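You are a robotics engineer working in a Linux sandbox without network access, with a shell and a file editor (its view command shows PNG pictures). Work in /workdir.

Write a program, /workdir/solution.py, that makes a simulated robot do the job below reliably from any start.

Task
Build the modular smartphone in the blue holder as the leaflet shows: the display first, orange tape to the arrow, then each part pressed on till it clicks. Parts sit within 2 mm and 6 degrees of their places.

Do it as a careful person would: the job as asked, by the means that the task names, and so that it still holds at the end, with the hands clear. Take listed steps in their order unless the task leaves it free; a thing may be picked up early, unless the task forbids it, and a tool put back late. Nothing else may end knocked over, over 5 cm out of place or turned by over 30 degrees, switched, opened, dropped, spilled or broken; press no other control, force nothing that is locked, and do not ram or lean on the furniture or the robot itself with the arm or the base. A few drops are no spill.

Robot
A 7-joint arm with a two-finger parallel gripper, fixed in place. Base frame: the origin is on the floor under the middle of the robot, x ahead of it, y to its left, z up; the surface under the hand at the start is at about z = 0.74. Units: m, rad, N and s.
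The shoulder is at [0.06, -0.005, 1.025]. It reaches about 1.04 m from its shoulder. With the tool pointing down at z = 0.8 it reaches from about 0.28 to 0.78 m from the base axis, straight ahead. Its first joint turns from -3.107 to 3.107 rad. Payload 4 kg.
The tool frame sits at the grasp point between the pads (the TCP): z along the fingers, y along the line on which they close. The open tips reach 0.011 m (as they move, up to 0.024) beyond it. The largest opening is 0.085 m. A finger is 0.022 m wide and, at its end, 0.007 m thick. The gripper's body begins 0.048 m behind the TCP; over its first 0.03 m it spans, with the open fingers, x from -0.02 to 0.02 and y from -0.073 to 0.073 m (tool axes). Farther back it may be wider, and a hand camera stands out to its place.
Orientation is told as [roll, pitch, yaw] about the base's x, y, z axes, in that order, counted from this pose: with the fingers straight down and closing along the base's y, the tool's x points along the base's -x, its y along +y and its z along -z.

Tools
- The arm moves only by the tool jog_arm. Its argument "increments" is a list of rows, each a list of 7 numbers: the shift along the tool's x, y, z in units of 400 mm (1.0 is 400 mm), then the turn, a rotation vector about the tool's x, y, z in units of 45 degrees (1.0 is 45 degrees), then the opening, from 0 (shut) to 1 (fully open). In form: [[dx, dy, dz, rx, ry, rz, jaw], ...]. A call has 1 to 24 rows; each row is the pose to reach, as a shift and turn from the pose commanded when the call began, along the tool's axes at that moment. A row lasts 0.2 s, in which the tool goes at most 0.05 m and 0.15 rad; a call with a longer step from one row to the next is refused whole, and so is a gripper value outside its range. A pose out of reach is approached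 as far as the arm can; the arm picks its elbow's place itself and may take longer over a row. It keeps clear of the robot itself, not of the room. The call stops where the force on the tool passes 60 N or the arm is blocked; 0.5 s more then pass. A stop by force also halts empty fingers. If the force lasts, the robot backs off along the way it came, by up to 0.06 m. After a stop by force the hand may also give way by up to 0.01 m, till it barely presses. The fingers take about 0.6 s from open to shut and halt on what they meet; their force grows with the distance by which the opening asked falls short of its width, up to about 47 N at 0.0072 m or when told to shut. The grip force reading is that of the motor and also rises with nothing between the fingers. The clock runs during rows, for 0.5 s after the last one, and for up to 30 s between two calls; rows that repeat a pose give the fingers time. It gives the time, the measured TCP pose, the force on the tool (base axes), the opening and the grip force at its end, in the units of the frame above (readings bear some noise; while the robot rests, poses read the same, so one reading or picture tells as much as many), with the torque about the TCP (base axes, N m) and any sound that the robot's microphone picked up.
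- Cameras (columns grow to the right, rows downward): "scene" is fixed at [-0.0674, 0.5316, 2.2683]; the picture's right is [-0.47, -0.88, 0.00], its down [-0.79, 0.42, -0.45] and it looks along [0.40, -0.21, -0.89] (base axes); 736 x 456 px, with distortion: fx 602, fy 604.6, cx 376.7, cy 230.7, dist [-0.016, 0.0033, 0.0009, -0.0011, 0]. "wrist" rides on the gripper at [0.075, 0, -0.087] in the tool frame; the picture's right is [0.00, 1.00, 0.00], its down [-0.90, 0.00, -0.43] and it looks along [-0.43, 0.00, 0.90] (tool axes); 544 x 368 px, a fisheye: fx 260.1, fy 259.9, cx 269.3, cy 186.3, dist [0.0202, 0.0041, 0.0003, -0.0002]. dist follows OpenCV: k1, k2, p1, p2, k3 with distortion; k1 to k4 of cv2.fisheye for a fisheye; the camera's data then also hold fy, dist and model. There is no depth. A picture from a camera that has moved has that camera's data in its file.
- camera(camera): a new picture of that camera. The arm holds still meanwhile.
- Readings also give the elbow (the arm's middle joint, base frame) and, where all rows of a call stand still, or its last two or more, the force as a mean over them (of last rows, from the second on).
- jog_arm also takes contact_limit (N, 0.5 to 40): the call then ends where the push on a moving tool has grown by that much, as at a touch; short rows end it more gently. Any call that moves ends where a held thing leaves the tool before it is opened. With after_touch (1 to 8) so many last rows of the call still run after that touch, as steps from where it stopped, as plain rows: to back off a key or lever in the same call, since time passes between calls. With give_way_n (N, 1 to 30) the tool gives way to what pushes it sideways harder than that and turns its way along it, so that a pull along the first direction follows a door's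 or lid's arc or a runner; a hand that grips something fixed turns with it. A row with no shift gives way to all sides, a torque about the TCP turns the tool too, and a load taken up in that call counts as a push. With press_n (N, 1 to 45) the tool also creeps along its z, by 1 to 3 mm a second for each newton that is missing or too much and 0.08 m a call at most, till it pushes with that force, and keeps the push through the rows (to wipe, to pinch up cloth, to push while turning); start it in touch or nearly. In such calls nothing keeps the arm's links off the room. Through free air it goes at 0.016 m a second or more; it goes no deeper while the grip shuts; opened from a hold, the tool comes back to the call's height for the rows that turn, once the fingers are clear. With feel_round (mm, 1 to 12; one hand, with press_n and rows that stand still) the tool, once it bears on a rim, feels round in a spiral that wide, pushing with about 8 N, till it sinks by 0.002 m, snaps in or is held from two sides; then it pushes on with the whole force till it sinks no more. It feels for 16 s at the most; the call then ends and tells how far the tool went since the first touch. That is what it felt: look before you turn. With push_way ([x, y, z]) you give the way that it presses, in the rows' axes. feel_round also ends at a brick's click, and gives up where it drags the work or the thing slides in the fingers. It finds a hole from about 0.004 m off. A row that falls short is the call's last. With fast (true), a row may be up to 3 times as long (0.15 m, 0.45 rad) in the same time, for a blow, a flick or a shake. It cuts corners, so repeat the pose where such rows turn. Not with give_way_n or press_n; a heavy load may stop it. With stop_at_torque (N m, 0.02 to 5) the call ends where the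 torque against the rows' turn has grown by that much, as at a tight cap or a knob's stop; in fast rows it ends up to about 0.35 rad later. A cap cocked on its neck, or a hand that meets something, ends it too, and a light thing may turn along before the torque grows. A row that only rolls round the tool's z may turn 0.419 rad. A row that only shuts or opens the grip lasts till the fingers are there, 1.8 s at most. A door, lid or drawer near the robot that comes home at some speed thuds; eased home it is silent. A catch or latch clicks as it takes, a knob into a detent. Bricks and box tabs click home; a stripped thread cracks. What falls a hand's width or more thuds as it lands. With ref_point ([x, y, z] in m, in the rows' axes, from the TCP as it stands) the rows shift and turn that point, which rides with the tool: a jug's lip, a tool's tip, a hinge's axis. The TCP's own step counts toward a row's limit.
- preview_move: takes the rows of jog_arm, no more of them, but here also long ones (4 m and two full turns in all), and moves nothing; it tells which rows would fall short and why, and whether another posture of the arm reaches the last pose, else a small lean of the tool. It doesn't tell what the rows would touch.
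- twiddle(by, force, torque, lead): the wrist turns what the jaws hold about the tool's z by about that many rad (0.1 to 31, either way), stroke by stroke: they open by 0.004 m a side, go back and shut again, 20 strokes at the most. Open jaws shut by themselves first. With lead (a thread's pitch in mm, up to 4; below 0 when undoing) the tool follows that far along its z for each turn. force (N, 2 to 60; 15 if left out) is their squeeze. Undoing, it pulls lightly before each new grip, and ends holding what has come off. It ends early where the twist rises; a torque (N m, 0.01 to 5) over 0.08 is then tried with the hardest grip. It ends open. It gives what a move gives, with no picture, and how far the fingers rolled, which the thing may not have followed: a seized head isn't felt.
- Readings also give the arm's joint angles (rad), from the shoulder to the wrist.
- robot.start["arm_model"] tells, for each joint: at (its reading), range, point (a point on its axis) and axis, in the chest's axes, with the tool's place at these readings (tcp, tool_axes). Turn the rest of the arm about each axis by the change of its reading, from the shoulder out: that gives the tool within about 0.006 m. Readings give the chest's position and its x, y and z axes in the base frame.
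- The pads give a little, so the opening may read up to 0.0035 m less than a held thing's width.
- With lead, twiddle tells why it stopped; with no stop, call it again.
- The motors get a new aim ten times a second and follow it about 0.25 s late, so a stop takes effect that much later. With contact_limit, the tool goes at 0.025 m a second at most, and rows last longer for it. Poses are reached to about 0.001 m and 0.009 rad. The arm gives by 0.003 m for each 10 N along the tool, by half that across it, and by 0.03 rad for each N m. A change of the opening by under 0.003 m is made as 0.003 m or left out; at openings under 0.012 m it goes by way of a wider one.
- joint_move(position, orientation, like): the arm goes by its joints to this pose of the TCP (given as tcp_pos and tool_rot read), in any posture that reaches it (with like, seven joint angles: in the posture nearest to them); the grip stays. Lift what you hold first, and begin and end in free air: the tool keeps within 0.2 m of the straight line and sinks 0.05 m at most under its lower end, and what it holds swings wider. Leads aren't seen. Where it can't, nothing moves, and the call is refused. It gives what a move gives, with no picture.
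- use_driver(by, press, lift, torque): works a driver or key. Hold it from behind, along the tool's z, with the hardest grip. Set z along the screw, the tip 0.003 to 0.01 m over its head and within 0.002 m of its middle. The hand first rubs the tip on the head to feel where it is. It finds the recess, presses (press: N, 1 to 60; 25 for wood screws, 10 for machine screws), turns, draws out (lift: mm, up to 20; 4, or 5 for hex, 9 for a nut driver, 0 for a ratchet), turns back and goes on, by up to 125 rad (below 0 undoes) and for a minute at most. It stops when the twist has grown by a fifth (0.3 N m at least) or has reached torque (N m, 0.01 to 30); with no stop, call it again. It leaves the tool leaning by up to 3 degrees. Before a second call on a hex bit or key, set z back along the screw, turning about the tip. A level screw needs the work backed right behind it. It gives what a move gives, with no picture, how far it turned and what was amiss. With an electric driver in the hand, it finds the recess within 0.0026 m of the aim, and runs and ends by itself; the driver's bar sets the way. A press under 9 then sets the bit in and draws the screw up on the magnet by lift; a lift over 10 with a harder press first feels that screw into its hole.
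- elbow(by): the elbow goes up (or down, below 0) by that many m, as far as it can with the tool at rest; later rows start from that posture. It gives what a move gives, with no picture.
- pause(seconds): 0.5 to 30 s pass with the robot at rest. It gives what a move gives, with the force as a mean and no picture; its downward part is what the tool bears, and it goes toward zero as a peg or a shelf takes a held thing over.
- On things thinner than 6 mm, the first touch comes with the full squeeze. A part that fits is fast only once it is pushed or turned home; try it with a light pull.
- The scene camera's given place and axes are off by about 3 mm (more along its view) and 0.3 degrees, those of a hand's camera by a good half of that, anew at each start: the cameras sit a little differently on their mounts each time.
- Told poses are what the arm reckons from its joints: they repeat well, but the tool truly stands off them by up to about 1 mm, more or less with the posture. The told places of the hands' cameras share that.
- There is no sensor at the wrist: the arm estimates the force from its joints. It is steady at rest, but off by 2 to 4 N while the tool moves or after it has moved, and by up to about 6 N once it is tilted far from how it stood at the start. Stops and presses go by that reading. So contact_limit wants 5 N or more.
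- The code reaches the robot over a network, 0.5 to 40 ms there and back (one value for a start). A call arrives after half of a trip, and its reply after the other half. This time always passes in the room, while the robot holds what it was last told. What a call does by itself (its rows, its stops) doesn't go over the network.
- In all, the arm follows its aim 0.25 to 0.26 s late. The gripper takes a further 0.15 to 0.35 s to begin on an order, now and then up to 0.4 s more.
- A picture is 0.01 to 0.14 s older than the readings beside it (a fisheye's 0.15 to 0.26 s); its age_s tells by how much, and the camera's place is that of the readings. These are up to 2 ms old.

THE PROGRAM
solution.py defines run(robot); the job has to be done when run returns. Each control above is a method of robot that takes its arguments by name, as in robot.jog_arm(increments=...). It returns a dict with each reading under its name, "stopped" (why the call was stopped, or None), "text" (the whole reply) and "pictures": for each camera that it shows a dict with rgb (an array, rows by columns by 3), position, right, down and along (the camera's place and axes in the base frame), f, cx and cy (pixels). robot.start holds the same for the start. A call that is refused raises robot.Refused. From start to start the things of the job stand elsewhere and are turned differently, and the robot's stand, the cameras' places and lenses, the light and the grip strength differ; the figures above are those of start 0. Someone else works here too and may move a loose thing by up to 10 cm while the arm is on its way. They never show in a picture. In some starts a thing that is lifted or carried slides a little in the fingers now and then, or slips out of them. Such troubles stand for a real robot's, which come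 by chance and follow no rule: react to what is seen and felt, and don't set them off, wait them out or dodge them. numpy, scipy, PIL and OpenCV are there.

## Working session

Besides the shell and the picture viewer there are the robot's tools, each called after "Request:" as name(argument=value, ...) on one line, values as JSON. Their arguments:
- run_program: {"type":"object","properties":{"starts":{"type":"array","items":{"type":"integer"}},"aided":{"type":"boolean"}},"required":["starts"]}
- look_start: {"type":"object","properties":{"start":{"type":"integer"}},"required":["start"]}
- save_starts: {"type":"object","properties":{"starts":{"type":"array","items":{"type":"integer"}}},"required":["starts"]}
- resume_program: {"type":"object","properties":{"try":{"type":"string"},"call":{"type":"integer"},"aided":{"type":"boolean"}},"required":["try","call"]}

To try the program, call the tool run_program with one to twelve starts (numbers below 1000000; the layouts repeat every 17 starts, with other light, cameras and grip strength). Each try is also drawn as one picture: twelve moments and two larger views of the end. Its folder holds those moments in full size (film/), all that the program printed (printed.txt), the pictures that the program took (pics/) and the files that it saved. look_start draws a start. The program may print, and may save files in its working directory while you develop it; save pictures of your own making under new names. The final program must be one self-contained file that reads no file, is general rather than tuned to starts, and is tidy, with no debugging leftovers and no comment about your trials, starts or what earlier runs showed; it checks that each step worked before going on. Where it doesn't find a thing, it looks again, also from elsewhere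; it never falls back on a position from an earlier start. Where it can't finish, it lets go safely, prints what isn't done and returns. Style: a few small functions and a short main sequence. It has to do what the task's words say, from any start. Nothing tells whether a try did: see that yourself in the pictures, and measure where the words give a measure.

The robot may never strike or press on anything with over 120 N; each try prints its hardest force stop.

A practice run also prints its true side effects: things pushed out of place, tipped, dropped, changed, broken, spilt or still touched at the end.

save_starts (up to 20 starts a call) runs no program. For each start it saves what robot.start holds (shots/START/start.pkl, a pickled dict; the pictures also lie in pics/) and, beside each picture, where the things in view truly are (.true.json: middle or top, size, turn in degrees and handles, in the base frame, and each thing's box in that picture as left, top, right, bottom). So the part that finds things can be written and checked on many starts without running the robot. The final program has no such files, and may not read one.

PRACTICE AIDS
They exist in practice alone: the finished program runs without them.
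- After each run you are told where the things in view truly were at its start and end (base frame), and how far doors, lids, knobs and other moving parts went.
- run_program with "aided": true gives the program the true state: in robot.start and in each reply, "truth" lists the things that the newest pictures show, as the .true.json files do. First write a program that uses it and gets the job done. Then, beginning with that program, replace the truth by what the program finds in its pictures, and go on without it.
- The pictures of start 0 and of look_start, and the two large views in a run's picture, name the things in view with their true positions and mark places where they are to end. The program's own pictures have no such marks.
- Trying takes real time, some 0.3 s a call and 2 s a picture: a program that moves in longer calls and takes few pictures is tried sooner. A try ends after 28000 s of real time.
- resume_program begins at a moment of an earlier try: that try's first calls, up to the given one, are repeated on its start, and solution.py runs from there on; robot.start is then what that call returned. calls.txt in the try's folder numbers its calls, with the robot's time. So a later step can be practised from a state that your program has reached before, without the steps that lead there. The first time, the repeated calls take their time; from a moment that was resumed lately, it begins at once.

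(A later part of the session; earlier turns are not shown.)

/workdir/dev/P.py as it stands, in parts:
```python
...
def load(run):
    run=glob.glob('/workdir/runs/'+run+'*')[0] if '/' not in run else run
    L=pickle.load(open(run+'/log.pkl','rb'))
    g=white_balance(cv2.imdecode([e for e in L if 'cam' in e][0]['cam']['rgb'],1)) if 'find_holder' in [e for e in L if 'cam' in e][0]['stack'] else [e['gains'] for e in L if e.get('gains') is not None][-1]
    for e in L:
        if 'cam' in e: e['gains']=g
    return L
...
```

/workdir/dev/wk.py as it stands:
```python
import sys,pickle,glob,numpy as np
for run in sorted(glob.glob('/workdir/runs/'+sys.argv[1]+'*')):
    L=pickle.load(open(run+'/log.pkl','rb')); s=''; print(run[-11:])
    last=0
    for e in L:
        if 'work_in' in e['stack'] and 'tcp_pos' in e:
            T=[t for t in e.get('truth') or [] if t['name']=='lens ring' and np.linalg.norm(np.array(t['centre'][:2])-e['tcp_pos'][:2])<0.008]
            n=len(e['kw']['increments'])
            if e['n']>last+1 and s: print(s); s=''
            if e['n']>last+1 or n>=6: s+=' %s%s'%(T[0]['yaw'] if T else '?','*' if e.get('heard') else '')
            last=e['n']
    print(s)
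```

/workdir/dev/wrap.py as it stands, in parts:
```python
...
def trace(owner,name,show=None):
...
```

View /workdir/runs/056_start103/film.png

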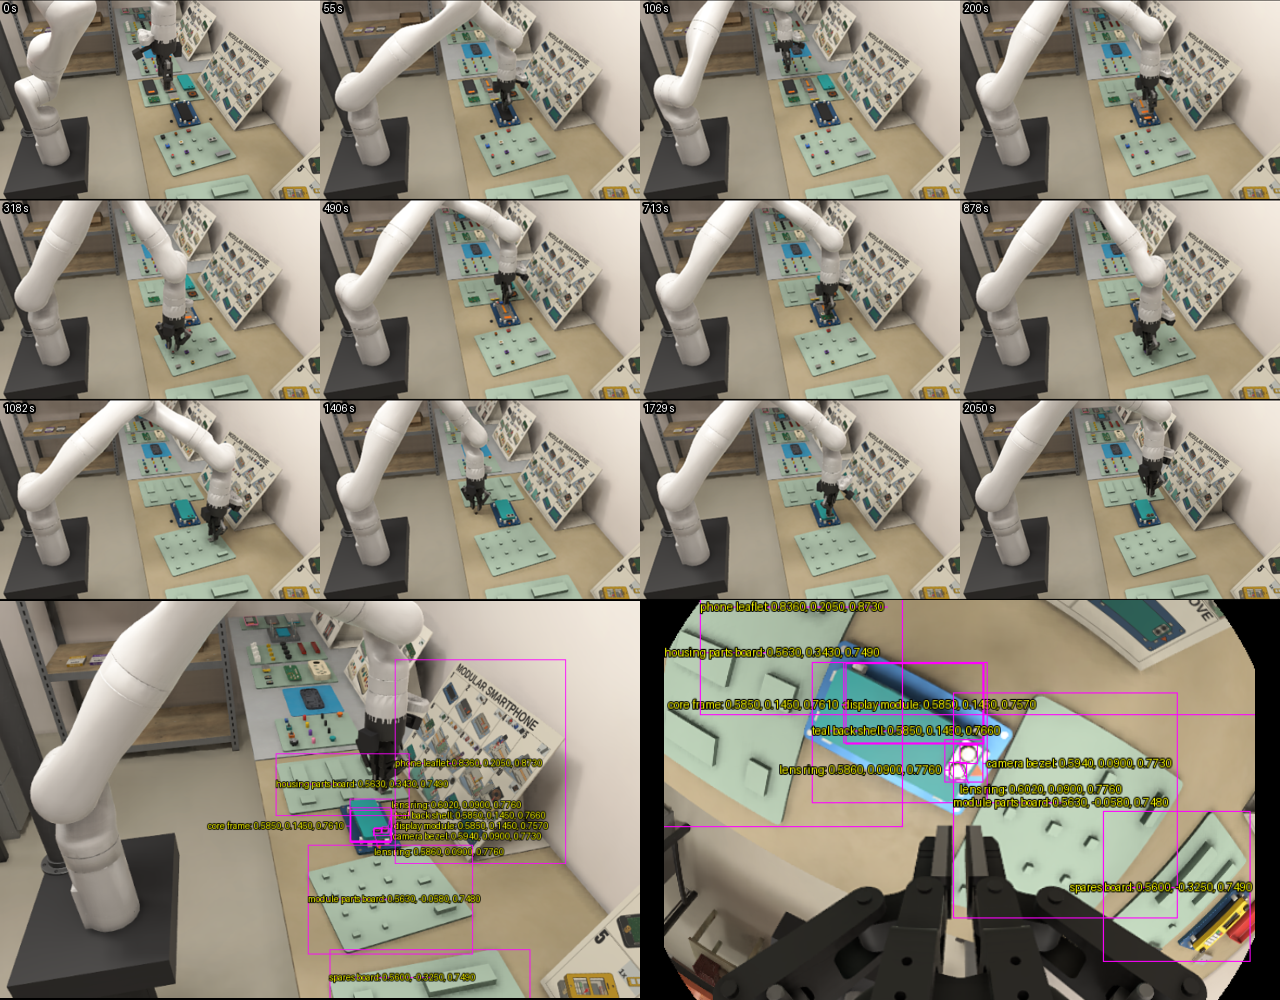

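```bash
cd /workdir && for s in 104 106 107; do echo "--- $s"; sed -n '/== second lens/,$p' runs/056_start$s/trace.txt | grep -vE 'press F5|rival' | cut -c1-150; done
```

```text
--- 104
== second lens ring #1088 t=1355
   inspect #1088 at [ 927. -153.  745.] -> 0.39 [ 930.9 -152.8  742.6] y-153.8 t0 
   inspect #1099 at [ 565. -362.  745.] -> 0.00 
   inspect #1108 at [ 762. -362.  745.] -> 0.00 
   inspect #1117 at [ 665. -364.  745.] -> 0.00 
   inspect #1126 at [ 640. -151.  745.] -> 0.00 
   inspect #1135 at [ 927. -153.  745.] -> 0.41 [ 930.9 -152.9  743.3] y-4.4 t0 
   inspect #1146 at [ 565. -362.  745.] -> 0.00 
   inspect #1155 at [ 762. -362.  745.] -> 0.00 
   inspect #1164 at [ 665. -364.  745.] -> 0.00 
   inspect #1173 at [ 640. -151.  745.] -> 0.00 
   inspect #1182 at [ 931. -153.  743.] -> 0.42 [ 931.  -152.8  743. ] y173.8 t0 
   plan [919, -155, 765]@[50, 189] -> [675, -10, 798]@[50, 180] w14 
   take True e [-0.3 -0.  -1.1] w 13.1 F 36
   carry True w 13.1 F 36
    unwind #1222
   inspect #1222 at [687. -10. 776.] -> 0.67 [687.5  -9.6 777.8] y-175.6 t0 
   measure_bezel [1.  0.4 0. ]
    press F6 -> 0.7 | [0. -0.  0.9]4 [-0.2 -0.1 0.8]4 [-0.1 -0.  0.7]6 [-0.4 -0.  1.1]-2
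     #1259 install/press_home/work_in t=1558  snap [686.9  -9.8 801.4] [-1.2, 0.5, 31.3]
     press F26 -> -0.6 | [0.5 -0.1 -0.5]18 [0.5 -0.1 -0.5]21 [0.6 -0.2 -0.6]24 [0.8 -0.1 -0. ]-1
    work_in strokes 3 snaps 18 | [-0.1 0.2 0.4]33 [-0.3 0.6 -0.7]31 []
--- 106
== second lens ring #997 t=1236
   inspect #997 at [ 714. -262.  745.] -> 0.00 
   inspect #1006 at [ 503. -262.  745.] -> 0.00 
   inspect #1015 at [ 476. -189.  745.] -> 0.50 [ 476.5 -190.6  742.9] y83.3 t0 
   inspect #1024 at [ 653. -264.  745.] -> 0.00 
   inspect #1033 at [ 621. -262.  745.] -> 0.00 
   inspect #1042 at [ 477. -191.  743.] -> 0.51 [ 476.3 -190.5  742.6] y69.5 t0 
   plan [476, -191, 765]@[0, 234] -> [636, 90, 798]@[0, 180] w14 
   take True e [ 0.2 -0.2 -1.3] w 13.7 F 40
   carry True w 13.7 F 40
   inspect #1084 at [636.  90. 776.] -> 0.59 [636.2  89.9 777.2] y-104.1 t0 
   measure_bezel [0.4 0.2 0. ]
    press F6 -> 1.0 | [-0.5 0.1 1.2]3 [-0.4 0.1 1. ]5 [-0.5 0.1 1. ]6 [-0.4 0.2 1.2]2
     #1117 install/press_home/work_in t=1373  snap [636.1  89.4 801. ] [-1.1, -2.8, 34.7]
     press F26 -> -0.4 | [0.  0.3 -0.4]22 [0.  0.3 -0.4]22 [0.1 0.3 -0.4]26 [0.1 0.4 0.1]1
    work_in strokes 3 snaps 18 | [-0.2 -0.1 0.5]38 [-0.3 -1.2 -0.8]34 []
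--- 107
== second lens ring #905 t=1109
   inspect #905 at [470. -10. 745.] -> 0.00 
   inspect #914 at [ 717. -366.  745.] -> 0.00 
   inspect #923 at [ 507. -362.  745.] -> 0.00 
   inspect #932 at [ 613. -366.  745.] -> 0.00 
   inspect #941 at [470. -10. 745.] -> 0.00 
   inspect #950 at [ 717. -366.  745.] -> 0.00 
   inspect #959 at [ 507. -362.  745.] -> 0.00 
   inspect #968 at [ 613. -366.  745.] -> 0.00 
    unwind #995
   survey 
   inspect #1012 at [566. -15. 745.] -> 0.58 [565.6 -14.9 742.9] y123.8 t0 
   plan [566, -15, 766]@[0, 234] -> [638, -11, 799]@[0, 180] w14 
   take True e [ 0.7 -0.5 -0.3] w 13.7 F 39
   carry True w 13.7 F 38
   inspect #1056 at [638. -11. 776.] -> 0.67 [638.4 -10.9 778. ] y3.3 t0 
   measure_bezel [ 0.7 -0.3  0. ]
    press F6 -> 0.6 | [0.3 0. 1. ]1 [0.3 -0.1 0.8]5 [-0.2 -0.1 0.6]5 [-0.5 -0.1 1. ]0
     #1094 install/press_home/work_in t=1320  snap [637.3  -9.8 801.3] [-0.8, 0.3, 31.6]
     press F26 -> -1.0 | [0.5 0. -0.9]22 [0.1 0.2 -0.9]23 [0.  0.3 -1. ]27 [0.6 0. -0.4]0
    work_in strokes 5 snaps 18 | [0. 0.3 0.2]33 [0.2 1.2 0.1]36 [-0.2 1.4 -1.2]31 []
```

```bash
cd /workdir && for s in 101 103; do echo "--- $s"; sed -n '/== first lens/,$p' runs/056_start$s/trace.txt | grep -vE 'press F5|rival|carry True' | cut -c1-190; done
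```

```text
--- 101
== first lens ring #870 t=1067
   inspect #870 at [ 733. -130.  745.] -> 0.53 [ 733.5 -131.1  743.1] y-66.2 t0 
   plan [734, -131, 766]@[0, 234] -> [601, 139, 799]@[0, 180] w14 
   take True e [-0.3 -0.2 -0.7] w 13.7 F 59
   inspect #915 at [601. 139. 776.] -> 0.61 [601.2 139.3 777.9] y140.5 t0 
   measure_bezel [0.2 0.3 0. ]
    press F6 -> 1.1 | [-0.3 0.1 1.2]4 [-0.1 -0.1 1.1]6 [-0.2 -0.1 1.1]7 [-0.1 0.1 1.4]1
    work_in strokes 14 snaps 16 | [0.1 0.7 0.3]37 [0.2 1.3 0.5]36 [0.5 2.5 0.4]37 [0.7 1.6 0.4]38 [0.3 0.6 0.7]37 [0.3 0.7 0.7]38 []
   inspect #964 at [601. 139. 778.] -> 0.65 [601.3 139.7 778.1] y-177.6 t0 
   measure_bezel [0.2 0.6 0. ]
   plan [601, 140, 800]@[0, 234] -> [601, 140, 798]@[0, 180] w14 
   take True e [-0.1 -0.   0.1] w 13.1 F 44
   inspect #1005 at [601. 140. 776.] -> 0.65 [601.9 140.3 778.1] y-111.1 t0 
   measure_bezel [0.5 0.7 0. ]
    press F6 -> 1.1 | [0.3 -0.1 1.3]4 [0.2 -0.1 1.2]5 [0.2 -0.1 1.1]9 [0. 0.1 1.3]3
    work_in strokes 14 snaps 16 | [0. 0.2 0.5]40 [0.2 0.8 0.6]39 [-0.5 2.8 0.3]39 [0.6 0.8 0.6]38 [0.5 -0.5 0.5]39 [0.5 -0.5 0.5]39 []
   inspect #1057 at [602. 140. 778.] -> 0.64 [600.7 140.4 778.1] y133.0 t0 
   measure_bezel [-0.2  0.8  0. ]
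   plan [601, 140, 800]@[0, 234] -> [601, 140, 798]@[0, 180] w14 
   take True e [ 0.4  0.4 -0.7] w 13.1 F 42
   inspect #1095 at [601. 140. 776.] -> 0.65 [600.6 140.3 778.1] y3.2 t0 
   measure_bezel [-0.2  0.9  0. ]
    press F6 -> 1.0 | [0.2 0.9 1.2]5 [0.2 0.9 1.1]7 [0.3 0.7 1. ]10 [-0.1 0.  1.6]2
    work_in strokes 14 snaps 16 | [0.3 -0.2 0.5]36 [0.2 -1.4 0.4]37 [0.9 -0.8 0.3]36 [0.4 0.8 0.4]36 [0.6 1.4 0.6]37 [0.7 1.9 0.5]37 []
   inspect #1147 at [601. 140. 778.] -> 0.66 [601.2 139.6 777.8] y8.3 t0 
   measure_bezel [0.1 0.7 0. ]
   plan [601, 140, 800]@[0, 234] -> [601, 140, 798]@[0, 180] w14 
   take True e [-0.3 -0.3  0.2] w 13.7 F 44
   inspect #1184 at [601. 140. 776.] -> 0.63 [601.5 139.8 778.2] y104.8 t0 
   measure_bezel [0.3 0.8 0. ]
    press F6 -> 1.1 | [-0.1 0.  1.2]4 [-0.2 -0.1 1.1]6 [-0.2 -0.1 1.1]7 [-0.2 -0.1 1.4]1
     #1216 install/press_home/work_in t=1506  snap [602.3 140.1 801.3] [-0.9, -1.1, 35.6]
     press F26 -> -0.7 | [0.8 0. -0.6]24 [0.8 0. -0.6]26 [0.9 0. -0.7]29 [0.9 0. 0.1]3
    work_in strokes 1 snaps 17 | [0.1 0.3 -0.9]35 [0.1 0.3 -0.9]35 []
== second lens ring #1227 t=1518
   inspect #1227 at [477. 139. 745.] -> 0.60 [476.9 140.2 743.2] y109.6 t0 
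   plan [477, 140, 766]@[0, 234] -> [585, 140, 799]@[0, 180] w14 
   take True e [ 0.5  0.5 -1.3] w 13.1 F 58
   inspect #1266 at [585. 140. 776.] -> 0.68 [584.8 140.4 777.9] y105.8 t0 
   measure_bezel [0.  0.8 0. ]
    press F6 -> 1.1 | [0.5 -0.  1.3]4 [0.3 -0.  1.2]5 [0.3 -0.  1.1]8 [-0.5 -0.  1.4]1
    work_in strokes 14 snaps 17 | [0.1 -0.  0.6]35 [0.1 0.3 0.5]34 [0.2 0.8 0.5]34 [0.5 0.3 0.5]35 [0.4 0.1 0.5]35 [0.4 0.3 0.5]34 []
   inspect #1317 at [585. 140. 778.] -> 0.69 [585.3 139.7 778.2] y0.7 t0 
   measure_bezel [0.4 0.8 0. ]
   plan [583, 139, 800]@[0, 189] -> [583, 140, 798]@[0, 180] w14 
   take True e [ 0.1  0.3 -0.2] w 13.7 F 36
   inspect #1355 at [585. 140. 776.] -> 0.69 [585.5 139.8 778. ] y93.7 t0 
   measure_bezel [0.2 0.8 0. ]
    press F6 -> 1.1 | [0.5 -0.1 1.3]2 [0.5 -0.2 1.2]4 [0.4 -0.1 1.1]5 [0.5 -0.1 1.2]3
    work_in strokes 14 snaps 17 | [0.6 -0.2 0.7]36 [0.9 -0.  0.7]35 [1.2 -0.  0.6]36 [0.6 0.2 0.6]36 [0.6 -0.1 0.3]37 [0.5 0.2 0.3]36 []
   inspect #1405 at [585. 140. 778.] -> 0.69 [584.9 139.8 777.9] y-177.1 t0 
   measure_bezel [-0.1  0.7  0. ]
   plan [583, 139, 800]@[0, 189] -> [583, 140, 798]@[0, 180] w14 
   take True e [-0.  -0.7 -0.3] w 13.1 F 41
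   inspect #1446 at [585. 140. 776.] -> 0.68 [585.7 139.6 778. ] y5.2 t0 
   measure_bezel [0.6 0.1 0. ]
    press F6 -> 1.0 | [0.3 -0.  1.2]2 [0.3 -0.  1.1]6 [0.2 -0.  1. ]7 [-0.2 0.1 1.4]1
     #1491 install/press_home/work_in t=1862  snap [587.  140.9 801.7] [-1.3, -0.2, 34.5]
     press F26 -> -0.7 | [0.3 -0.1 -0.7]25 [0.3 -0.1 -0.7]27 [0.2 -0.1 -0.7]28 [0.4 -0.1 -0.1]3
    work_in strokes 12 snaps 18 | [-0.1 0.1 0.5]36 [-0.  0.7 0.3]35 [-0.5 2.3 0.3]35 [0.4 1.4 0.3]35 [0.5 1.8 -0.5]34 []
--- 103
== first lens ring #937 t=1129
   inspect #937 at [514. 104. 745.] -> 0.76 [516.1 104.6 742.4] y179.0 t180 
   plan [506, 115, 763]@[57, 134] -> [457, 153, 767]@[-33, 335] w14 ASIDE roll 0 bite 6.9
   take True e [-0.1 -0.1 -0.4] w 12.9 F 28
   press F4 -> -0.3 | [-0.2 -0.9 3. ]0 [0.1 0.1 1.9]0 [0.2 0.1 -0.3]0 [0.2 0.2 -0.2]0
    unwind #975
   inspect #975 at [475. 144. 752.] -> 0.76 [486.  136.4 742.1] y-170.6 t180 
   plan [475, 145, 763]@[57, 144] -> [426, 176, 767]@[-33, 339] w14 ASIDE roll 0 bite 6.9
   take True e [-0.4 -0.3 -0.3] w 13.7 F 28
   press F4 -> -1.2 | [0. -0.4 1.2]0 [0.4 0. 0.3]0 [0.  0.2 -1.2]0 [0.  0.2 -1.2]0
   inspect #1029 at [445. 169. 752.] -> 0.59 [444.9 168.6 746.3] y-114.2 t92 
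   plan [452, 166, 764]@[0, 159] -> [460, 110, 763]@[57, 242] w14 ASIDE roll 0 bite 12.3
   take True e [0.5 0.3 0.1] w 13.3 F 34
     #1063 install/carry t=1309 stopped in row 9: the held thing left the tool; the commanded pose is now the measured one  [460.5 111.  772.6] [-0.5, -3.1, -0.7]
   carry False w 5.3 F 0
    unwind #1065
   inspect #1065 at [456. 142. 752.] -> 0.75 [471.5 115.1 742.3] y81.7 t180 
   inspect #1076 at [471. 115. 742.] -> 0.75 [471.5 115.1 742.1] y-22.5 t180 
   plan [466, 102, 763]@[57, 248] -> [456, 177, 767]@[-33, 338] w14 ASIDE roll 0 bite 6.9
   take True e [ 0.3 -0.1 -0.1] w 13.7 F 35
   press F4 -> -0.7 | [-0.3 -0.3 2.1]0 [-0.3 -0.  0.9]0 [0.1 0.2 -0.7]0 [0.1 0.2 -0.6]0
   inspect #1112 at [475. 169. 752.] -> 0.59 [463.1 173.  742.8] y-156.6 t0 
   plan [463, 173, 765]@[0, 234] -> [602, 89, 798]@[0, 180] w14 
   take True e [-0.5 -0.  -0.9] w 13.7 F 35
   inspect #1155 at [602.  89. 776.] -> 0.65 [602.3  88.4 777.4] y177.4 t0 
   measure_bezel [0.1 0.3 0. ]
    press F6 -> 1.2 | [0.6 -0.2 1.1]4 [0.5 -0.2 1.1]5 [0.8 0. 1.2]9 [0.4 0.3 1.6]0
     #1193 install/press_home/work_in t=1476  snap [602.9  90.  801.1] [-1.9, -1.2, 33.8]
     press F26 -> -0.6 | [0.8 -0.2 -0.6]23 [0.9 -0.2 -0.6]25 [0.8 -0.2 -0.6]28 [0.7 -0.2 0.1]2
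    work_in strokes 1 snaps 17 | [0.7 0.3 -0.7]33 [0.7 0.3 -0.7]33 []
== second lens ring #1205 t=1488
   inspect #1205 at [684.  84. 745.] -> 0.58 [686.2  84.2 742.4] y4.9 t0 
   plan [686, 84, 765]@[0, 324] -> [586, 89, 798]@[0, 180] w14 
   take True e [-0.2 -0.1  0.3] w 13.7 F 36
   inspect #1243 at [586.  89. 776.] -> 0.66 [586.7  88.9 777.4] y42.5 t0 
   measure_bezel [0.6 0.4 0. ]
    press F6 -> 1.3 | [0.3 0. 1.3]0 [0.3 0.1 1.3]3 [0.1 0. 1.3]4 [-0.1 -0.1 1.5]0
    work_in strokes 14 snaps 17 | [0.4 -0.3 0.7]35 [0.5 -0.1 0.7]33 [0.7 0.1 0.7]33 [0.4 0.9 0.7]34 [0.6 0.9 0.7]33 [0.7 1. 0.7]34 []
   inspect #1291 at [587.  89. 777.] -> 0.70 [586.3  88.9 777.3] y0.7 t0 
   measure_bezel [0.4 0.6 0. ]
   plan [582, 88, 799]@[0, 189] -> [583, 89, 798]@[0, 180] w14 
   take True e [ 0.4  0.5 -0.3] w 13.7 F 28
   inspect #1338 at [587.  89. 776.] -> 0.69 [586.8  89.3 777.5] y179.8 t0 
   measure_bezel [0.2 0.7 0. ]
    press F6 -> 1.4 | [0.4 -0.2 1.8]1 [0.5 -0.7 1.6]2 [0.4 -0.7 1.4]6 [-0. -0.7 1.7]1
    work_in strokes 14 snaps 17 | [0.4 -0.4 0.6]36 [0.4 -0.3 0.6]35 [0.7 -0.5 0.6]34 [0.2 0.6 0.6]34 [0.4 0.7 0.6]34 [0.3 0.9 0.8]33 []
   inspect #1384 at [587.  89. 778.] -> 0.70 [586.3  88.8 777.4] y90.3 t0 
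   measure_bezel [0.2 0.6 0. ]
   plan [582, 88, 800]@[0, 189] -> [583, 89, 798]@[0, 180] w14 
   take True e [-0.2 -0.1  0.3] w 13.7 F 34
   inspect #1418 at [587.  89. 776.] -> 0.69 [587.1  89.1 777.7] y88.4 t0 
   measure_bezel [0.5 0.7 0. ]
    press F6 -> 1.1 | [0.1 -0.  1.3]0 [0.1 -0.  1.2]2 [0.2 -0.1 1.1]5 [0.1 -0.  1.2]1
    work_in strokes 14 snaps 17 | [-0.  0.1 0.6]38 [0.2 -0.5 0.7]38 [0.8 -1.2 0.6]38 [-0.2 0.6 0.6]37 [0.1 1.1 0.6]38 [0.1 1.4 0.6]38 []
   inspect #1469 at [587.  89. 778.] -> 0.69 [586.   89.  777.5] y87.3 t0 
   measure_bezel [0.2 0.6 0. ]
   plan [584, 89, 800]@[0, 189] -> [585, 89, 798]@[0, 180] w14 
   take True e [-0.3 -0.3  0.2] w 13.3 F 34
   inspect #1497 at [587.  89. 776.] -> 0.71 [587.1  89.2 777.6] y179.4 t0 
   measure_bezel [0.4 0.7 0. ]
    press F6 -> 1.2 | [-0.2 0.4 1.4]2 [-0.2 0.3 1.2]5 [-0.2 0.3 1.2]7 [-0.6 0.4 1.5]0
    work_in strokes 14 snaps 17 | [0.3 0.3 0.6]35 [0.1 1.8 0.3]35 [-1.  3.2 0.4]36 [0.3 1.8 0.6]34 [1.4 1.1 0.7]33 [1.1 1.1 0.7]34 []
   inspect #1546 at [587.  89. 778.] -> 0.70 [585.9  89.1 777.4] y-88.7 t0 
   measure_bezel [0.1 0.7 0. ]
   plan [584, 89, 800]@[0, 189] -> [584, 89, 798]@[0, 180] w14 
   take True e [-0.   0.1  0.2] w 13.7 F 36
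   inspect #1578 at [586.  89. 776.] -> 0.69 [586.1  88.9 777.4] y178.0 t0 
   measure_bezel [0.2 0.4 0. ]
    press F6 -> 1.1 | [0.4 0. 1.3]3 [0.4 0. 1.2]4 [0.2 0. 1.1]7 [-0.6 0.3 1.3]0
     #1617 install/press_home/work_in t=2035  snap [587.   92.  801.2] [-1.3, 0.8, 33.3]
     press F26 -> -0.5 | [0.  0.8 -0.4]20 [0.  0.8 -0.4]22 [0.  0.8 -0.5]25 [0.3 0.6 0.2]1
    work_in strokes 8 snaps 18 | [0.9 0.8 0.7]35 [1. 1.7 0.6]34 [0.7 2.7 0.4]34 [0.6 2.1 -0.6]33 []
```

```bash
cd /workdir && cat > dev/t72.py <<'E'
import glob,re,collections
C=collections.Counter(); bad=[]
for d in sorted(glob.glob('/workdir/runs/0[45]*')):
    try: T=open(d+'/trace.txt').read()
    except: continue
    if d.split('/')[-1][:3]<'046': continue
    row=[]
    for blk in T.split('== ')[1:]:
        if 'lens ring' in blk[:30]:
            n=blk.count('work_in strokes'); ok=' snap ' in blk
            if n: C[(n,ok)]+=1; row.append('%d%s'%(n,'' if ok else '!'))
    if row: bad.append(d.split('/')[-1].replace('start','')+':'+','.join(row))
print(sorted(C.items())); print(' '.join(bad))
E
python3 dev/t72.py; sed -n '/== first lens/,$p' runs/056_start102/trace.txt | grep -vE 'press F5|rival|carry True|measure_b|press F6|press F26' | cut -c1-170|head -30;  grep -h -B6 -A6 'take False' runs/056_start10[05]/trace.txt | cut -c1-170
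```

```text
[((1, True), 30), ((2, True), 4), ((3, True), 5), ((4, True), 2), ((5, True), 1), ((8, False), 1)]
046_54:1,1 046_55:8! 046_56:1,1 046_57:1,1 049_55:3,3 050_58:1,1 050_59:1,1 050_60:2,1 050_61:1,1 050_64:1,3 050_65:1,1 050_69:1,1 054_83:1,1 054_84:3,1 056_100:2,1 056_101:4,3 056_102:1,4 056_103:1,5 056_104:2,1 056_105:2,1 056_106:1,1 056_107:1,1
== first lens ring #899 t=1125
   inspect #899 at [ 724. -131.  745.] -> 0.58 [ 724.8 -131.7  742.7] y-5.0 t0 
   plan [725, -132, 765]@[0, 234] -> [703, 139, 799]@[0, 180] w14 
   take False e [ 0.  -0.1 -1.1] w 4.8 F 0
   inspect #923 at [ 725. -132.  743.] -> 0.00 
   inspect #932 at [656.  87. 745.] -> 0.00 
   inspect #941 at [ 776. -122.  745.] -> 0.51 [ 775.4 -122.3  743. ] y-1.8 t2 
   plan [778, -122, 766]@[5, 189] -> [707, 139, 799]@[5, 180] w14 
   take True e [ 0.2  0.3 -0.9] w 13.5 F 49
   inspect #979 at [703. 139. 776.] -> 0.67 [702.8 138.8 777.4] y123.9 t0 
     #1022 install/press_home/work_in t=1284  snap [703.8 139.7 801.1] [1.4, -0.1, 38.2]
    work_in strokes 8 snaps 17 | [0.7 0.3 0.3]37 [0.8 1. 0.3]38 [1.4 -0.  0.3]35 [1.3 0.3 -1. ]38 []
== second lens ring #1035 t=1297
   inspect #1035 at [ 724. -131.  745.] -> 0.00 
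   inspect #1044 at [509.  44. 745.] -> 0.58 [507.9  43.  743. ] y115.1 t0 
   plan [508, 43, 766]@[0, 234] -> [687, 139, 799]@[0, 180] w14 
   take True e [ 0.1  0.1 -1.3] w 13.5 F 48
   inspect #1089 at [687. 139. 776.] -> 0.69 [687.5 138.9 777.7] y157.7 t0 
    work_in strokes 14 snaps 17 | [0.1 0.1 0.1]36 [0.4 0.2 0.1]37 [1.3 -0.9 0. ]37 [0.4 -1.6 -0.1]36 [-0.3 -3.3 0.1]39 [-0.8 -3.5 0.2]38 []
   inspect #1141 at [688. 139. 778.] -> 0.70 [687.4 140.  777.5] y-157.7 t0 
   plan [683, 139, 800]@[0, 189] -> [684, 140, 798]@[0, 180] w14 
   take True e [ 0.7 -0.6 -0. ] w 13.5 F 49
   inspect #1173 at [688. 140. 776.] -> 0.68 [687.9 139.5 777.5] y-179.2 t0 
    work_in strokes 14 snaps 17 | [-0.2 -0.2 0.1]39 [-0.3 -0.6 0.1]40 [0.1 -0.5 0.1]39 [0.1 0.5 0.3]40 [0.1 1.5 0.3]38 [0.2 1.9 0.3]38 []
   inspect #1220 at [688. 139. 777.] -> 0.68 [687.6 139.1 777.5] y77.9 t0 
   plan [684, 138, 800]@[0, 189] -> [684, 139, 798]@[0, 180] w14 
   take True e [-0.1 -0.1 -0.3] w 13.5 F 48
   inspect #1261 at [688. 139. 776.] -> 0.68 [688.2 139.4 777.7] y83.1 t0 
    work_in strokes 14 snaps 17 | [0.3 0.1 0.4]35 [0.3 0.6 0.2]35 [0.4 0.8 0.2]36 [0.1 0.8 0.3]34 [0.2 -0.  0.3]34 [0.1 0.1 0.3]35 []
   inspect #1312 at [688. 139. 778.] -> 0.67 [687.6 139.2 777.7] y128.9 t0 
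    work_in strokes 11 snaps 18 | [0.1 0.1 -0.3]37 [0.1 0.5 -0.4]35 [-0.8 2.2 -0.5]35 [0.2 2. -0.7]35 [0.4 2.3 -1.8]35 []
== second lens ring #1053 t=1316
    rival_mark 0.00
   inspect #1053 at [ 516. -142.  745.] -> 0.63 [ 515.8 -142.5  747.4] y12.7 t0 
   plan [516, -142, 770]@[0, 234] -> [536, -11, 798]@[0, 180] w14 
     #1072 install/take t=1340 stopped in row 13: the force on the tool changed by as much as was asked; the commanded pose now lies on the row's line, as far along as th
   take False e [-0.   0.1  4.2] w 22.0 F 0
    rival_mark 0.00
   inspect #1074 at [ 516. -142.  747.] -> 0.63 [ 513.5 -141.4  747.1] y97.9 t0 
   plan [514, -141, 770]@[0, 189] -> [536, -11, 798]@[0, 180] w14 
    press F5 -> -1.1 | [-0.2 -0.4 -0.7]0 [-0.2 -0.1 -1.1]4 [-0.2 -0.1 -1.1]6 [-0.2 -0. -1.1]3
   take True e [ 0.4 -0.2 -1. ] w 13.5 F 42
   carry True w 13.5 F 43
--
    work_in strokes 3 snaps 17 | [0.4 0.1 0.3]39 [0.4 1.6 -0.9]34 []
== second lens ring #1079 t=1308
    rival_mark 0.00
   inspect #1079 at [449.  60. 745.] -> 0.55 [449.2  60.5 742.9] y-107.0 t0 
   plan [449, 61, 766]@[0, 234] -> [587, 40, 799]@[0, 180] w14 
    press F5 -> -1.0 | [-0.2 -0.4 -1. ]0 [-0.2 -0.4 -1. ]2 [-0.2 -0.4 -1. ]7 [0.3 0.8 -1. ]0
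   take False e [-0.  -0.1 -1. ] w 5.3 F 0
   inspect #1104 at [449.  61. 743.] -> 0.00 
    rival_mark 0.00
   inspect #1113 at [417. -24. 745.] -> 0.52 [414.6 -25.3 742.3] y11.8 t0 
   plan [415, -25, 765]@[0, 234] -> [587, 40, 799]@[0, 180] w14 
    press F5 -> -0.5 | [-0. -0.5 -0.5]2 [-0. -0.5 -0.5]4 [-0. -0.5 -0.5]6 [-0.1 -0.5 -0.5]1
   take True e [-0.  -0.3  0.2] w 13.7 F 34
```

```bash
cd /workdir && ls -la --time-style=full-iso dev/rg.py dev/ringlib.py dev/wk.py dev/body.py | cut -c30-; cat dev/rg.py | head -50; cat dev/body.py | head -40; ls runs | awk -F_ '{print $1}' | uniq -c | awk '{printf "%s:%s ",$2,$1}'; ls runs/04[0-9]* -d | tr '\n' ' '
```

```text
 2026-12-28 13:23:00.485410335 +0000 dev/body.py
 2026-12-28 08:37:57.099945053 +0000 dev/rg.py
 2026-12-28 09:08:22.874627875 +0000 dev/ringlib.py
 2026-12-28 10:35:03.393832161 +0000 dev/wk.py
import sys,glob,re
for d in sorted(glob.glob('/workdir/runs/'+sys.argv[1]+'*')):
    T=open(d+'/trace.txt').read()
    if '== first' not in T: continue
    print(d[-7:]); s=''
    for l in T[T.index('== first'):].split('\n'):
        t=l.strip()
        if t.startswith('correct_aim'):
            print(s); v=re.findall(r'\[.*?\]',t); s='  aim %s ring %s yaw %s'%(v[0][:-5],v[1],[round((y+22.5)%45-22.5) for y in eval(v[2])])
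        elif t.startswith('plan'): s+=' '+' '.join(re.findall(r'@\[.*?\]',t))+(' ASIDE' if 'ASIDE' in t else '')
        elif t.startswith('take F') or t.startswith('carry F'): s+=' '+t[:11]
        elif re.match('press F(50|6) ',t): s+=' '+t[6:t.index('|')]
        elif ' snap ' in t or ' pop ' in t or '60 N' in t: s+=' SNAP' if ' snap ' in t else ' POP/60'
        elif t.startswith('=='): s+='\n'+t
    print(s)
def _run(robot):
    hand,b=restore(robot); part=PARTS[-1]; seat=b.seat(part); ST['part']='ring'
    def show():
        b.close=b.close_views(seat.centre,0.014)
        m,pose=polish(RING,seat,b.close,LEANING)
        print([(t['centre'],t['yaw'],t['tilt']) for t in ST['truth'] if t['name']=='lens ring'],'seen %.2f'%m,fp(pose))
    show()
    for F in (20,45):
        top=seat.centre+UP*0.002; goal=grip_at(top,np.pi,0,0,FINGER_EDGE)
        hand.opening=0; hand.travel(Pose(at_height(goal.centre,TRAVEL),goal.axes)); hand.go(goal.moved(UP*0.01),step=0.01); hand.settle(goal.moved(UP*0.007))
        print(F,hand.press(goal,6),hand.press(goal,F),hand.snaps,hand.pops); hand.rise(TRAVEL); show()
002:1 003:1 004:1 005:1 006:1 007:1 008:1 009:1 010:1 011:1 012:1 013:1 014:1 015:1 016:9 017:1 018:8 019:4 020:1 021:1 022:1 023:1 024:1 025:1 026:1 027:1 028:1 029:1 030:1 031:6 032:1 033:1 034:1 035:1 036:8 037:1 038:4 039:1 040:1 041:1 042:1 043:1 044:1 045:1 046:4 047:1 048:1 049:1 050:8 051:8 052:8 053:1 054:4 055:2 056:8 runs/040_start53 runs/041_start53 runs/042_start53 runs/043_start53 runs/044_start53 runs/045_start53 runs/046_start54 runs/046_start55 runs/046_start56 runs/046_start57 runs/047_start55 runs/048_start55 runs/049_start55 
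```

```bash
cd /workdir && cat dev/ringlib.py | head -40; for r in 040 041 042 043 044 045 047 048; do echo "-- $r"; head -c 1500 runs/${r}_*/printed.txt; done
```

```text
class RingLab:
    def __init__(s,robot,k=17):
        s.hand,s.b=restore(robot); s.part=PARTS[k]; s.seat=s.b.seat(s.part); s.centre=s.seat.centre+[-0.1*MM,0.4*MM,0]
    def tr(s):
        T=[t for t in LOG[-1].get('truth') or [] if t['name']=='lens ring']
        if not T: return None,0,None
        t=min(T,key=lambda t:apart(np.array(t['centre']),s.seat.centre)); return t['centre'],t['yaw'],t['tilt']
    def grip(s,tips=0.3,yaw=np.pi):
        hand,b,part=s.hand,s.b,s.part
        m,pose=b.inspect(part,s.seat.centre,0.01); OUT.pop()
        say('seen',(pose.centre-s.centre)*1e3,s.tr())
        g=grip_at(tip_spot(b,part,pose,tips*MM),yaw,0,0.0136,centred(0,0.5*MM)); way=Way(g,g,0.0136,True)
        off=take(b,part,pose,way); s.g=g.carrying(off).moved(at_height(s.centre-pose.centre,0))
        hand.go(hand.pose.moved(UP*3*MM))
    def aim(s,dx,dy,yaw):
        hand=s.hand
        put=Pose(s.g.centre+np.array([dx,dy,0])*MM,tool_axes([0,0,tool_angles(hand.pose)[2]+wrap(np.radians(-45.5+yaw-s.tr()[1]),np.pi/4)]))
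        hand.go(put.moved(UP*2*MM)); hand.settle(put.moved(UP*1.5*MM)); return put
    def st(s,tag):
        hand=s.hand; say(tag,(hand.pose.centre-s.g.centre)*1e3,np.degrees(tool_angles(hand.pose)),hand.reply['wrist_force'],'w%.1f'%(hand.reply['gripper_width']*1e3),hand.snaps,s.tr())
-- 040
calls 111 snaps 2 pops 2 last None real 233 cpu 3
-- 041
calls 95 snaps 1 pops 0 last None real 148 cpu 3
-- 042
calls 119 snaps 0 pops 0 last None real 296 cpu 11
-- 043
calls 181 snaps 1 pops 0 last None real 234 cpu 20
-- 044
calls 69 snaps 1 pops 0 last None real 121 cpu 8
-- 045
calls 73 snaps 1 pops 0 last None real 99 cpu 9
-- 047
calls 42 snaps 0 pops 0 last None real 53 cpu 1
-- 048
calls 152 snaps 0 pops 0 last None real 358 cpu 3
```

```bash
cd /workdir && cat > dev/t73.py <<'E'
import glob,pickle,numpy as np
for d in sorted(glob.glob('/workdir/runs/0[345]*')):
    try: L=pickle.load(open(d+'/log.pkl','rb'))
    except: continue
    last={}
    for e in L:
        for t in e.get('truth') or []:
            if t['name']=='vibration motor' and t['centre'][2]>0.762: last['m']=t['yaw']
    if last: print(d[-11:].replace('_start',':'),round((last['m']+22.5)%45-22.5),end=' | ')
print()
L=pickle.load(open(glob.glob('/workdir/runs/050_start58*')[0]+'/log.pkl','rb'))
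for n in ('lens ring','vibration motor','camera bezel'):
    print([t for e in L for t in e.get('truth') or [] if t['name']==n][0])
E
python3 dev/t73.py
```

```text
030:31 12 | 031:32 17 | 031:33 5 | 031:34 -15 | 031:35 -7 | 031:36 14 | 031:37 -14 | 032:37 -14 | 037:34 -15 | 038:50 -4 | 038:51 -6 | 038:52 2 | 038:53 -7 | 039:53 -7 | 046:54 2 | 046:55 0 | 046:56 8 | 046:57 2 | 047:55 0 | 050:58 -9 | 050:59 2 | 050:60 -7 | 050:61 -8 | 050:64 -7 | 050:65 17 | 050:69 -1 | 053:61 -8 | 054:79 5 | 054:80 6 | 054:83 -4 | 054:84 -2 | 055:79 -20 | 055:80 -4 | 
{'name': 'lens ring', 'centre': [0.478, 0.131, 0.742], 'size': [0.014, 0.014, 0.004], 'yaw': -7.0, 'tilt': 0, 'foot_top_z': [0.74, 0.744]}
{'name': 'vibration motor', 'centre': [0.487, -0.109, 0.755], 'size': [0.012, 0.012, 0.006], 'yaw': -90.0, 'tilt': 0, 'foot_top_z': [0.752, 0.758]}
{'name': 'camera bezel', 'centre': [0.662, -0.083, 0.754], 'size': [0.017, 0.033, 0.004], 'yaw': -90.0, 'tilt': 0, 'foot_top_z': [0.752, 0.756]}
```

```bash
cd /workdir && for r in 040 041 043 044 045; do echo "-- $r"; grep -vE 'press F|inspect|rival|take ' runs/${r}_*/trace.txt | cut -c1-170 | head -24; done
```

```text
-- 040
up [-0.4 -0.   3.1] [  0.1   0.3 180.3] [1.1, -0.4, -1.3] w13.7 0 0 ([0.702, -0.01, 0.78], -62.0, 0)
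put [ 0.1  0.4 -0.1] [  0.3  -0.2 167.7] [1.2, -0.7, 0.2] w13.7 0 0 ([0.702, -0.01, 0.777], -74.0, 1)
load [ 0.5  0.2 -0.4] [  0.    0.1 167.8] [1.4, -1.0, 21.7] w13.7 0 0 ([0.703, -0.01, 0.777], -74.0, 1)
  tw [ 0.2  0.4 -1. ] [  0.2   0.1 182.7] [0.7, -0.4, 20.3] w13.7 0 0 ([0.703, -0.01, 0.777], -62.0, 1)
  tw [ 0.3  0.6 -1.1] [  0.    0.  197.6] [0.3, 0.0, 22.3] w13.7 0 0 ([0.703, -0.01, 0.777], -48.0, 1)
  tw [ 0.4  1.  -2.4] [ -0.1  -0.1 212.5] [1.4, 0.3, 20.7] w13.7 0 0 ([0.702, -0.01, 0.777], -38.0, 6)
     #43  t=1229  snap [703.1  -9.5 797.6] [1.0, -2.2, 22.5]
  tw [ 0.5  0.5 -3.4] [ -0.1  -0.1 197.8] [1.0, -2.2, 22.5] w13.7 1 0 ([0.702, -0.01, 0.776], -51.0, 1)
ease [ 0.   0.5 -3.2] [ -0.2  -0.4 197.7] [5.8, -1.6, 6.4] w13.7 1 0 ([0.702, -0.01, 0.776], -51.0, 1)
up [-0.2  0.6 -3.2] [ -0.2  -0.3 197.7] [8.8, -1.6, 1.7] w13.7 1 0 ([0.701, -0.01, 0.776], -51.0, 1)
put [-0.5  0.4 -2.5] [  0.   -0.2 177.2] [3.0, -2.6, 0.4] w13.7 1 0 ([0.702, -0.01, 0.776], -60.0, 1)
load [-0.5  0.4 -2.5] [  0.   -0.2 177.2] [3.0, -2.6, 0.4] w13.7 1 0 ([0.702, -0.01, 0.776], -60.0, 1)
  tw [ 0.3  0.6 -3.8] [ -0.1   0.2 191.6] [-6.9, -3.8, 22.3] w13.1 1 0 ([0.702, -0.01, 0.776], -50.0, 1)
  tw [ 0.8  1.1 -3.8] [  0.1   0.3 206.8] [-7.8, -1.6, 22.1] w13.7 1 0 ([0.702, -0.01, 0.776], -40.0, 1)
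  tw [ 1.9  2.2 -3.5] [ -0.2   0.4 221.7] [-4.5, 0.6, 21.7] w13.7 1 0 ([0.702, -0.01, 0.776], -35.0, 1)
  tw [ 2.3  1.7 -3.5] [  0.    0.3 207. ] [-5.0, -0.4, 22.9] w13.7 1 0 ([0.702, -0.01, 0.776], -50.0, 1)
  tw [ 3.5  1.3 -3.7] [  0.1   0.3 192.1] [-3.2, -1.7, 21.4] w13.7 1 0 ([0.702, -0.01, 0.776], -56.0, 1)
  tw [ 4.3  0.3 -3.6] [  0.2   0.6 177.5] [0.3, -4.6, 22.7] w13.7 1 0 ([0.702, -0.01, 0.776], -62.0, 1)
  tw [ 4.2  1.3 -3.7] [  0.1   0.4 191.9] [-2.1, -3.6, 22.6] w13.7 1 0 ([0.702, -0.01, 0.776], -48.0, 1)
  tw [ 4.   2.7 -3.7] [  0.1   0.9 206.7] [-0.5, -0.2, 20.6] w13.1 1 0 ([0.702, -0.01, 0.776], -37.0, 1)
  tw [ 4.5  4.4 -3.5] [ -0.2   0.5 221.6] [-2.7, 1.3, 23.1] w13.7 1 0 ([0.702, -0.01, 0.776], -31.0, 1)
  tw [ 4.7  3.  -3.7] [  0.2   1.  207.2] [0.7, -0.1, 20.9] w13.7 1 0 ([0.702, -0.01, 0.776], -45.0, 1)
  tw [ 5.2  1.7 -3.7] [  0.1   0.6 192.3] [0.7, -2.4, 23.1] w13.7 1 0 ([0.702, -0.01, 0.776], -56.0, 1)
  tw [ 5.3  0.1 -3.8] [  0.1   0.7 177.4] [0.3, -3.8, 21.4] w13.1 1 0 ([0.702, -0.01, 0.776], -62.0, 0)
-- 041
miss (-46.0, 2) [0.5  0.1 -0.6]7 [0.4  0.1 -0.6]9 [0.5 -0.  -0.6]11 [0.6 -0.  -0.7]14 [0.5 -0.  -0.7]15
miss (-46.0, 5) [0.5  0.1 -1.1]7 [0.6  0.1 -1.2]9 [0.5  0.1 -1.2]12 [0.4  0.1 -1.2]14 [0.4  0.1 -1.3]15
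miss (-46.0, 0) [-0.3  0.2 -0.8]8 [-0.3  0.2 -1.4]10 [-0.3  0.2 -1.4]13 [-0.2  0.2 -1.4]16 [-0.2  0.2 -1.5]17
miss (-46.0, 1) [-0.5 -0.4 -1.5]9 [-0.4 -0.4 -1.6]12 [-0.5 -0.4 -1.7]13 [-0.3 -0.5 -1.7]15 [-0.4 -0.5 -1.8]18
HIT  (-45.0, 1) [-0.3 -0.2 -1.8]7 [-0.4 -0.  -1.9]8 [-0.4 -0.2 -2.8]10 [-0.4 -0.1 -2.8]10
   regrip [-0.6  0.1 -1.3] [1.7, -0.7, -0.1] ([0.702, -0.011, 0.776], -46.0, 0)
   pulled [-0.1 -0.   5.9] [2.8, -0.8, -1.5] ([0.702, -0.011, 0.784], -46.0, 0) 1 0
-- 043
seen [-0.3 -0.6  2. ] ([0.702, -0.011, 0.777], -62.0, 0)
load 0.008 8 [ 0.8 -0.  -0.6] [  0.3   0.1 179.9] [2.6, 0.5, 11.1] w7.6 0 ([0.702, -0.011, 0.777], -62.0, 0)
  tw [-0.2  0.3 -0.4] [  0.2  -0.1 195.1] [2.5, -1.3, 8.2] w7.6 0 ([0.701, -0.011, 0.777], -57.0, 0)
  tw [-0.3  0.3 -0.4] [  0.3   0.1 209.9] [2.3, -1.8, 9.5] w7.6 0 ([0.701, -0.011, 0.777], -44.0, 0)
  y [-0.3  0.3 -0.4] [  0.3  -0.1 209.9] [2.2, -2.2, 7.8] w7.6 0 ([0.701, -0.011, 0.777], -44.0, 0)
  y [-0.4  0.4 -0.4] [  0.4  -0.1 209.9] [2.8, -3.5, 7.6] w7.6 0 ([0.701, -0.011, 0.777], -45.0, 1)
  y [-0.4  0.5 -0.4] [  0.4  -0.1 209.9] [2.7, -3.5, 7.6] w7.6 0 ([0.701, -0.01, 0.777], -45.0, 0)
  y [-0.4  0.7 -0.4] [  0.4  -0.2 209.9] [1.9, -4.3, 7.9] w7.6 0 ([0.701, -0.01, 0.777], -45.0, 0)
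ease [-2.2  1.8 -0.2] [  0.2  -0.4 209.9] [2.0, -1.7, 2.6] w7.6 0 ([0.701, -0.01, 0.777], -43.0, 1)
seen [-0.6 -0.   1.8] ([0.701, -0.01, 0.777], -44.0, 0)
seen [-0.8 -0.1  1.6] ([0.701, -0.01, 0.777], -44.0, 0)
seen [-0.1 -0.6  1.6] ([0.702, -0.011, 0.777], -61.0, 0)
load 0.008 25 [ 0.7 -0.2 -0.8] [  0.    0.2 179.9] [1.1, 1.2, 26.1] w8.7 0 ([0.703, -0.011, 0.777], -61.0, 1)
  tw [ 0.8  0.2 -0.8] [  0.    0.3 195.2] [0.2, -0.3, 24.8] w8.7 0 ([0.703, -0.01, 0.777], -60.0, 1)
  tw [ 0.5  0.4 -0.8] [ -0.1   0.6 209.9] [0.1, -1.6, 23.8] w8.7 0 ([0.703, -0.01, 0.777], -60.0, 1)
  y [ 0.6  0.4 -0.8] [ -0.1   0.5 210. ] [-1.0, -2.5, 25.5] w8.7 0 ([0.703, -0.01, 0.777], -60.0, 1)
  y [ 0.   1.7 -1.5] [ -0.1   0.3 210.1] [0.6, -1.2, 22.3] w8.4 0 ([0.703, -0.01, 0.777], -60.0, 2)
  y [ 0.   1.6 -1.1] [ -0.4   0.2 210.1] [1.5, -0.8, 25.2] w0.0 0 ([0.703, -0.01, 0.777], -60.0, 1)
  y [ 0.   1.6 -1.1] [ -0.4   0.3 210.1] [1.6, -1.2, 25.4] w0.0 0 ([0.703, -0.01, 0.777], -60.0, 1)
ease [-2.1  2.4 -0.7] [ -0.3  -0.1 210.1] [5.3, -2.5, 8.6] w0.0 0 ([0.702, -0.01, 0.777], -58.0, 1)
     #100  t=1295 stopped in row 2: the held thing left the tool; the commanded pose is now the measured one  [696.4  -7.3 805.4] [1.5, -1.0, -0.5]
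seen [-0.4 -0.2  1.6] ([0.702, -0.01, 0.777], -59.0, 0)
seen [-0.3 -0.2  1.5] ([0.702, -0.01, 0.777], -59.0, 0)
seen [ 0.  -0.4  1.4] ([0.702, -0.011, 0.777], -62.0, 0)
-- 044
seen [-0.2 -0.2  2. ] bezel [-0.2  0.   0. ] ([0.702, -0.011, 0.777], -62.0, 0)
seen [-0.4 -0.1  1.6] ([0.702, -0.011, 0.777], -62.0, 0)
seen [-0.  -0.4  1.6] bezel [-0.3  0.6  0. ] ([0.702, -0.01, 0.777], -70.0, 0)
touch [-0.  -0.4  0. ] [ -0.1   0.  157.2] [0.7, 0.6, 5.8] w0.0 0 ([0.702, -0.01, 0.777], -70.0, 0)
load [ 0.4 -0.5 -0.7] [ -0.2   0.2 157.3] [-7.2, 0.4, 26.7] w0.0 0 ([0.702, -0.01, 0.777], -70.0, 1)
  tw [ 2.3  0.5 -0.7] [ -0.6   0.5 174.7] [-5.3, 0.7, 30.5] w0.0 0 ([0.703, -0.01, 0.777], -64.0, 1)
  tw [ 2.4  1.9 -0.4] [ -0.2   0.7 193. ] [-0.9, 1.3, 29.2] w0.0 0 ([0.703, -0.01, 0.777], -58.0, 1)
  tw [ 1.5  2.2 -0.6] [ -0.1   0.9 210.7] [0.4, 2.2, 31.5] w0.0 0 ([0.703, -0.01, 0.777], -47.0, 1)
  tw [ 1.9 -0.4 -0.6] [  0.1   1.1 193.4] [0.2, 1.8, 31.5] w0.0 0 ([0.703, -0.011, 0.777], -51.0, 1)
  tw [ 1.6 -2.3 -0.5] [ -0.1   1.1 175.2] [3.9, 0.3, 29.9] w0.0 0 ([0.702, -0.011, 0.777], -58.0, 1)
  tw [ 0.4 -3.6 -0.7] [  0.2   1.4 157.2] [2.7, -2.4, 31.5] w0.0 0 ([0.702, -0.011, 0.777], -61.0, 0)
  tw [ 0.5 -1.4 -0.7] [  0.1   1.6 174.5] [5.6, -3.2, 29.2] w0.0 0 ([0.702, -0.011, 0.777], -56.0, 0)
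  tw [-0.2  0.3 -0.8] [  0.1   1.4 192.9] [3.4, -3.3, 28.2] w0.0 0 ([0.702, -0.01, 0.777], -54.0, 3)
     #66  t=1267  snap [701.9  -8.9 801. ] [0.6, -1.7, 30.3]
  tw [-0.5  0.7 -2. ] [  0.1   1.5 210.9] [0.6, -1.7, 30.3] w0.0 1 ([0.702, -0.01, 0.776], -36.0, 0)
ease [-5.   1.3 -1.1] [ -0.4   0.8 211. ] [6.5, -0.5, 6.7] w0.0 1 ([0.702, -0.01, 0.776], -38.0, 1)
-- 045
seen [-0.3 -0.2  1.9] bezel [-0.1  0.   0. ] ([0.702, -0.011, 0.777], -62.0, 0)
seen [-0.3 -0.1  1.5] ([0.702, -0.011, 0.777], -62.0, 0)
seen [ 0.2 -0.4  1.9] bezel [ 0.1 -0.1  0. ] ([0.702, -0.011, 0.777], -74.0, 0)
load [ 0.3  0.2 -1.1] [ -0.1   0.  145.5] [1.2, -1.4, 32.0] w0.0 0 ([0.703, -0.01, 0.777], -74.0, 1)
  tw [ 0.6  0.8 -1. ] [ -0.1   0.  157.4] [0.5, -0.7, 32.8] w0.0 0 ([0.703, -0.01, 0.777], -67.0, 1)
  tw [ 0.7  1.1 -1. ] [ -0.3  -0.2 169.4] [0.7, -0.3, 32.7] w0.0 0 ([0.703, -0.01, 0.777], -59.0, 1)
  tw [ 0.4  1.4 -1. ] [ -0.3   0.  181.3] [1.1, -0.9, 33.1] w0.0 0 ([0.703, -0.01, 0.777], -52.0, 1)
  tw [-0.1  2.1 -1. ] [ -0.2   0.  193.5] [1.5, 1.0, 33.1] w0.0 0 ([0.702, -0.01, 0.777], -45.0, 2)
     #71  t=1271  snap [701.6  -8.3 800.9] [1.4, 2.6, 32.1]
  tw [-0.7  2.1 -2.4] [ -0.3   0.  205.7] [1.4, 2.6, 32.1] w0.0 1 ([0.702, -0.01, 0.776], -36.0, 1)
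ease [-0.1 -2.7 -1.3] [ -0.3  -0.6 205.4] [1.6, -1.4, 0.2] w0.0 1 ([0.702, -0.01, 0.776], -38.0, 0)
```

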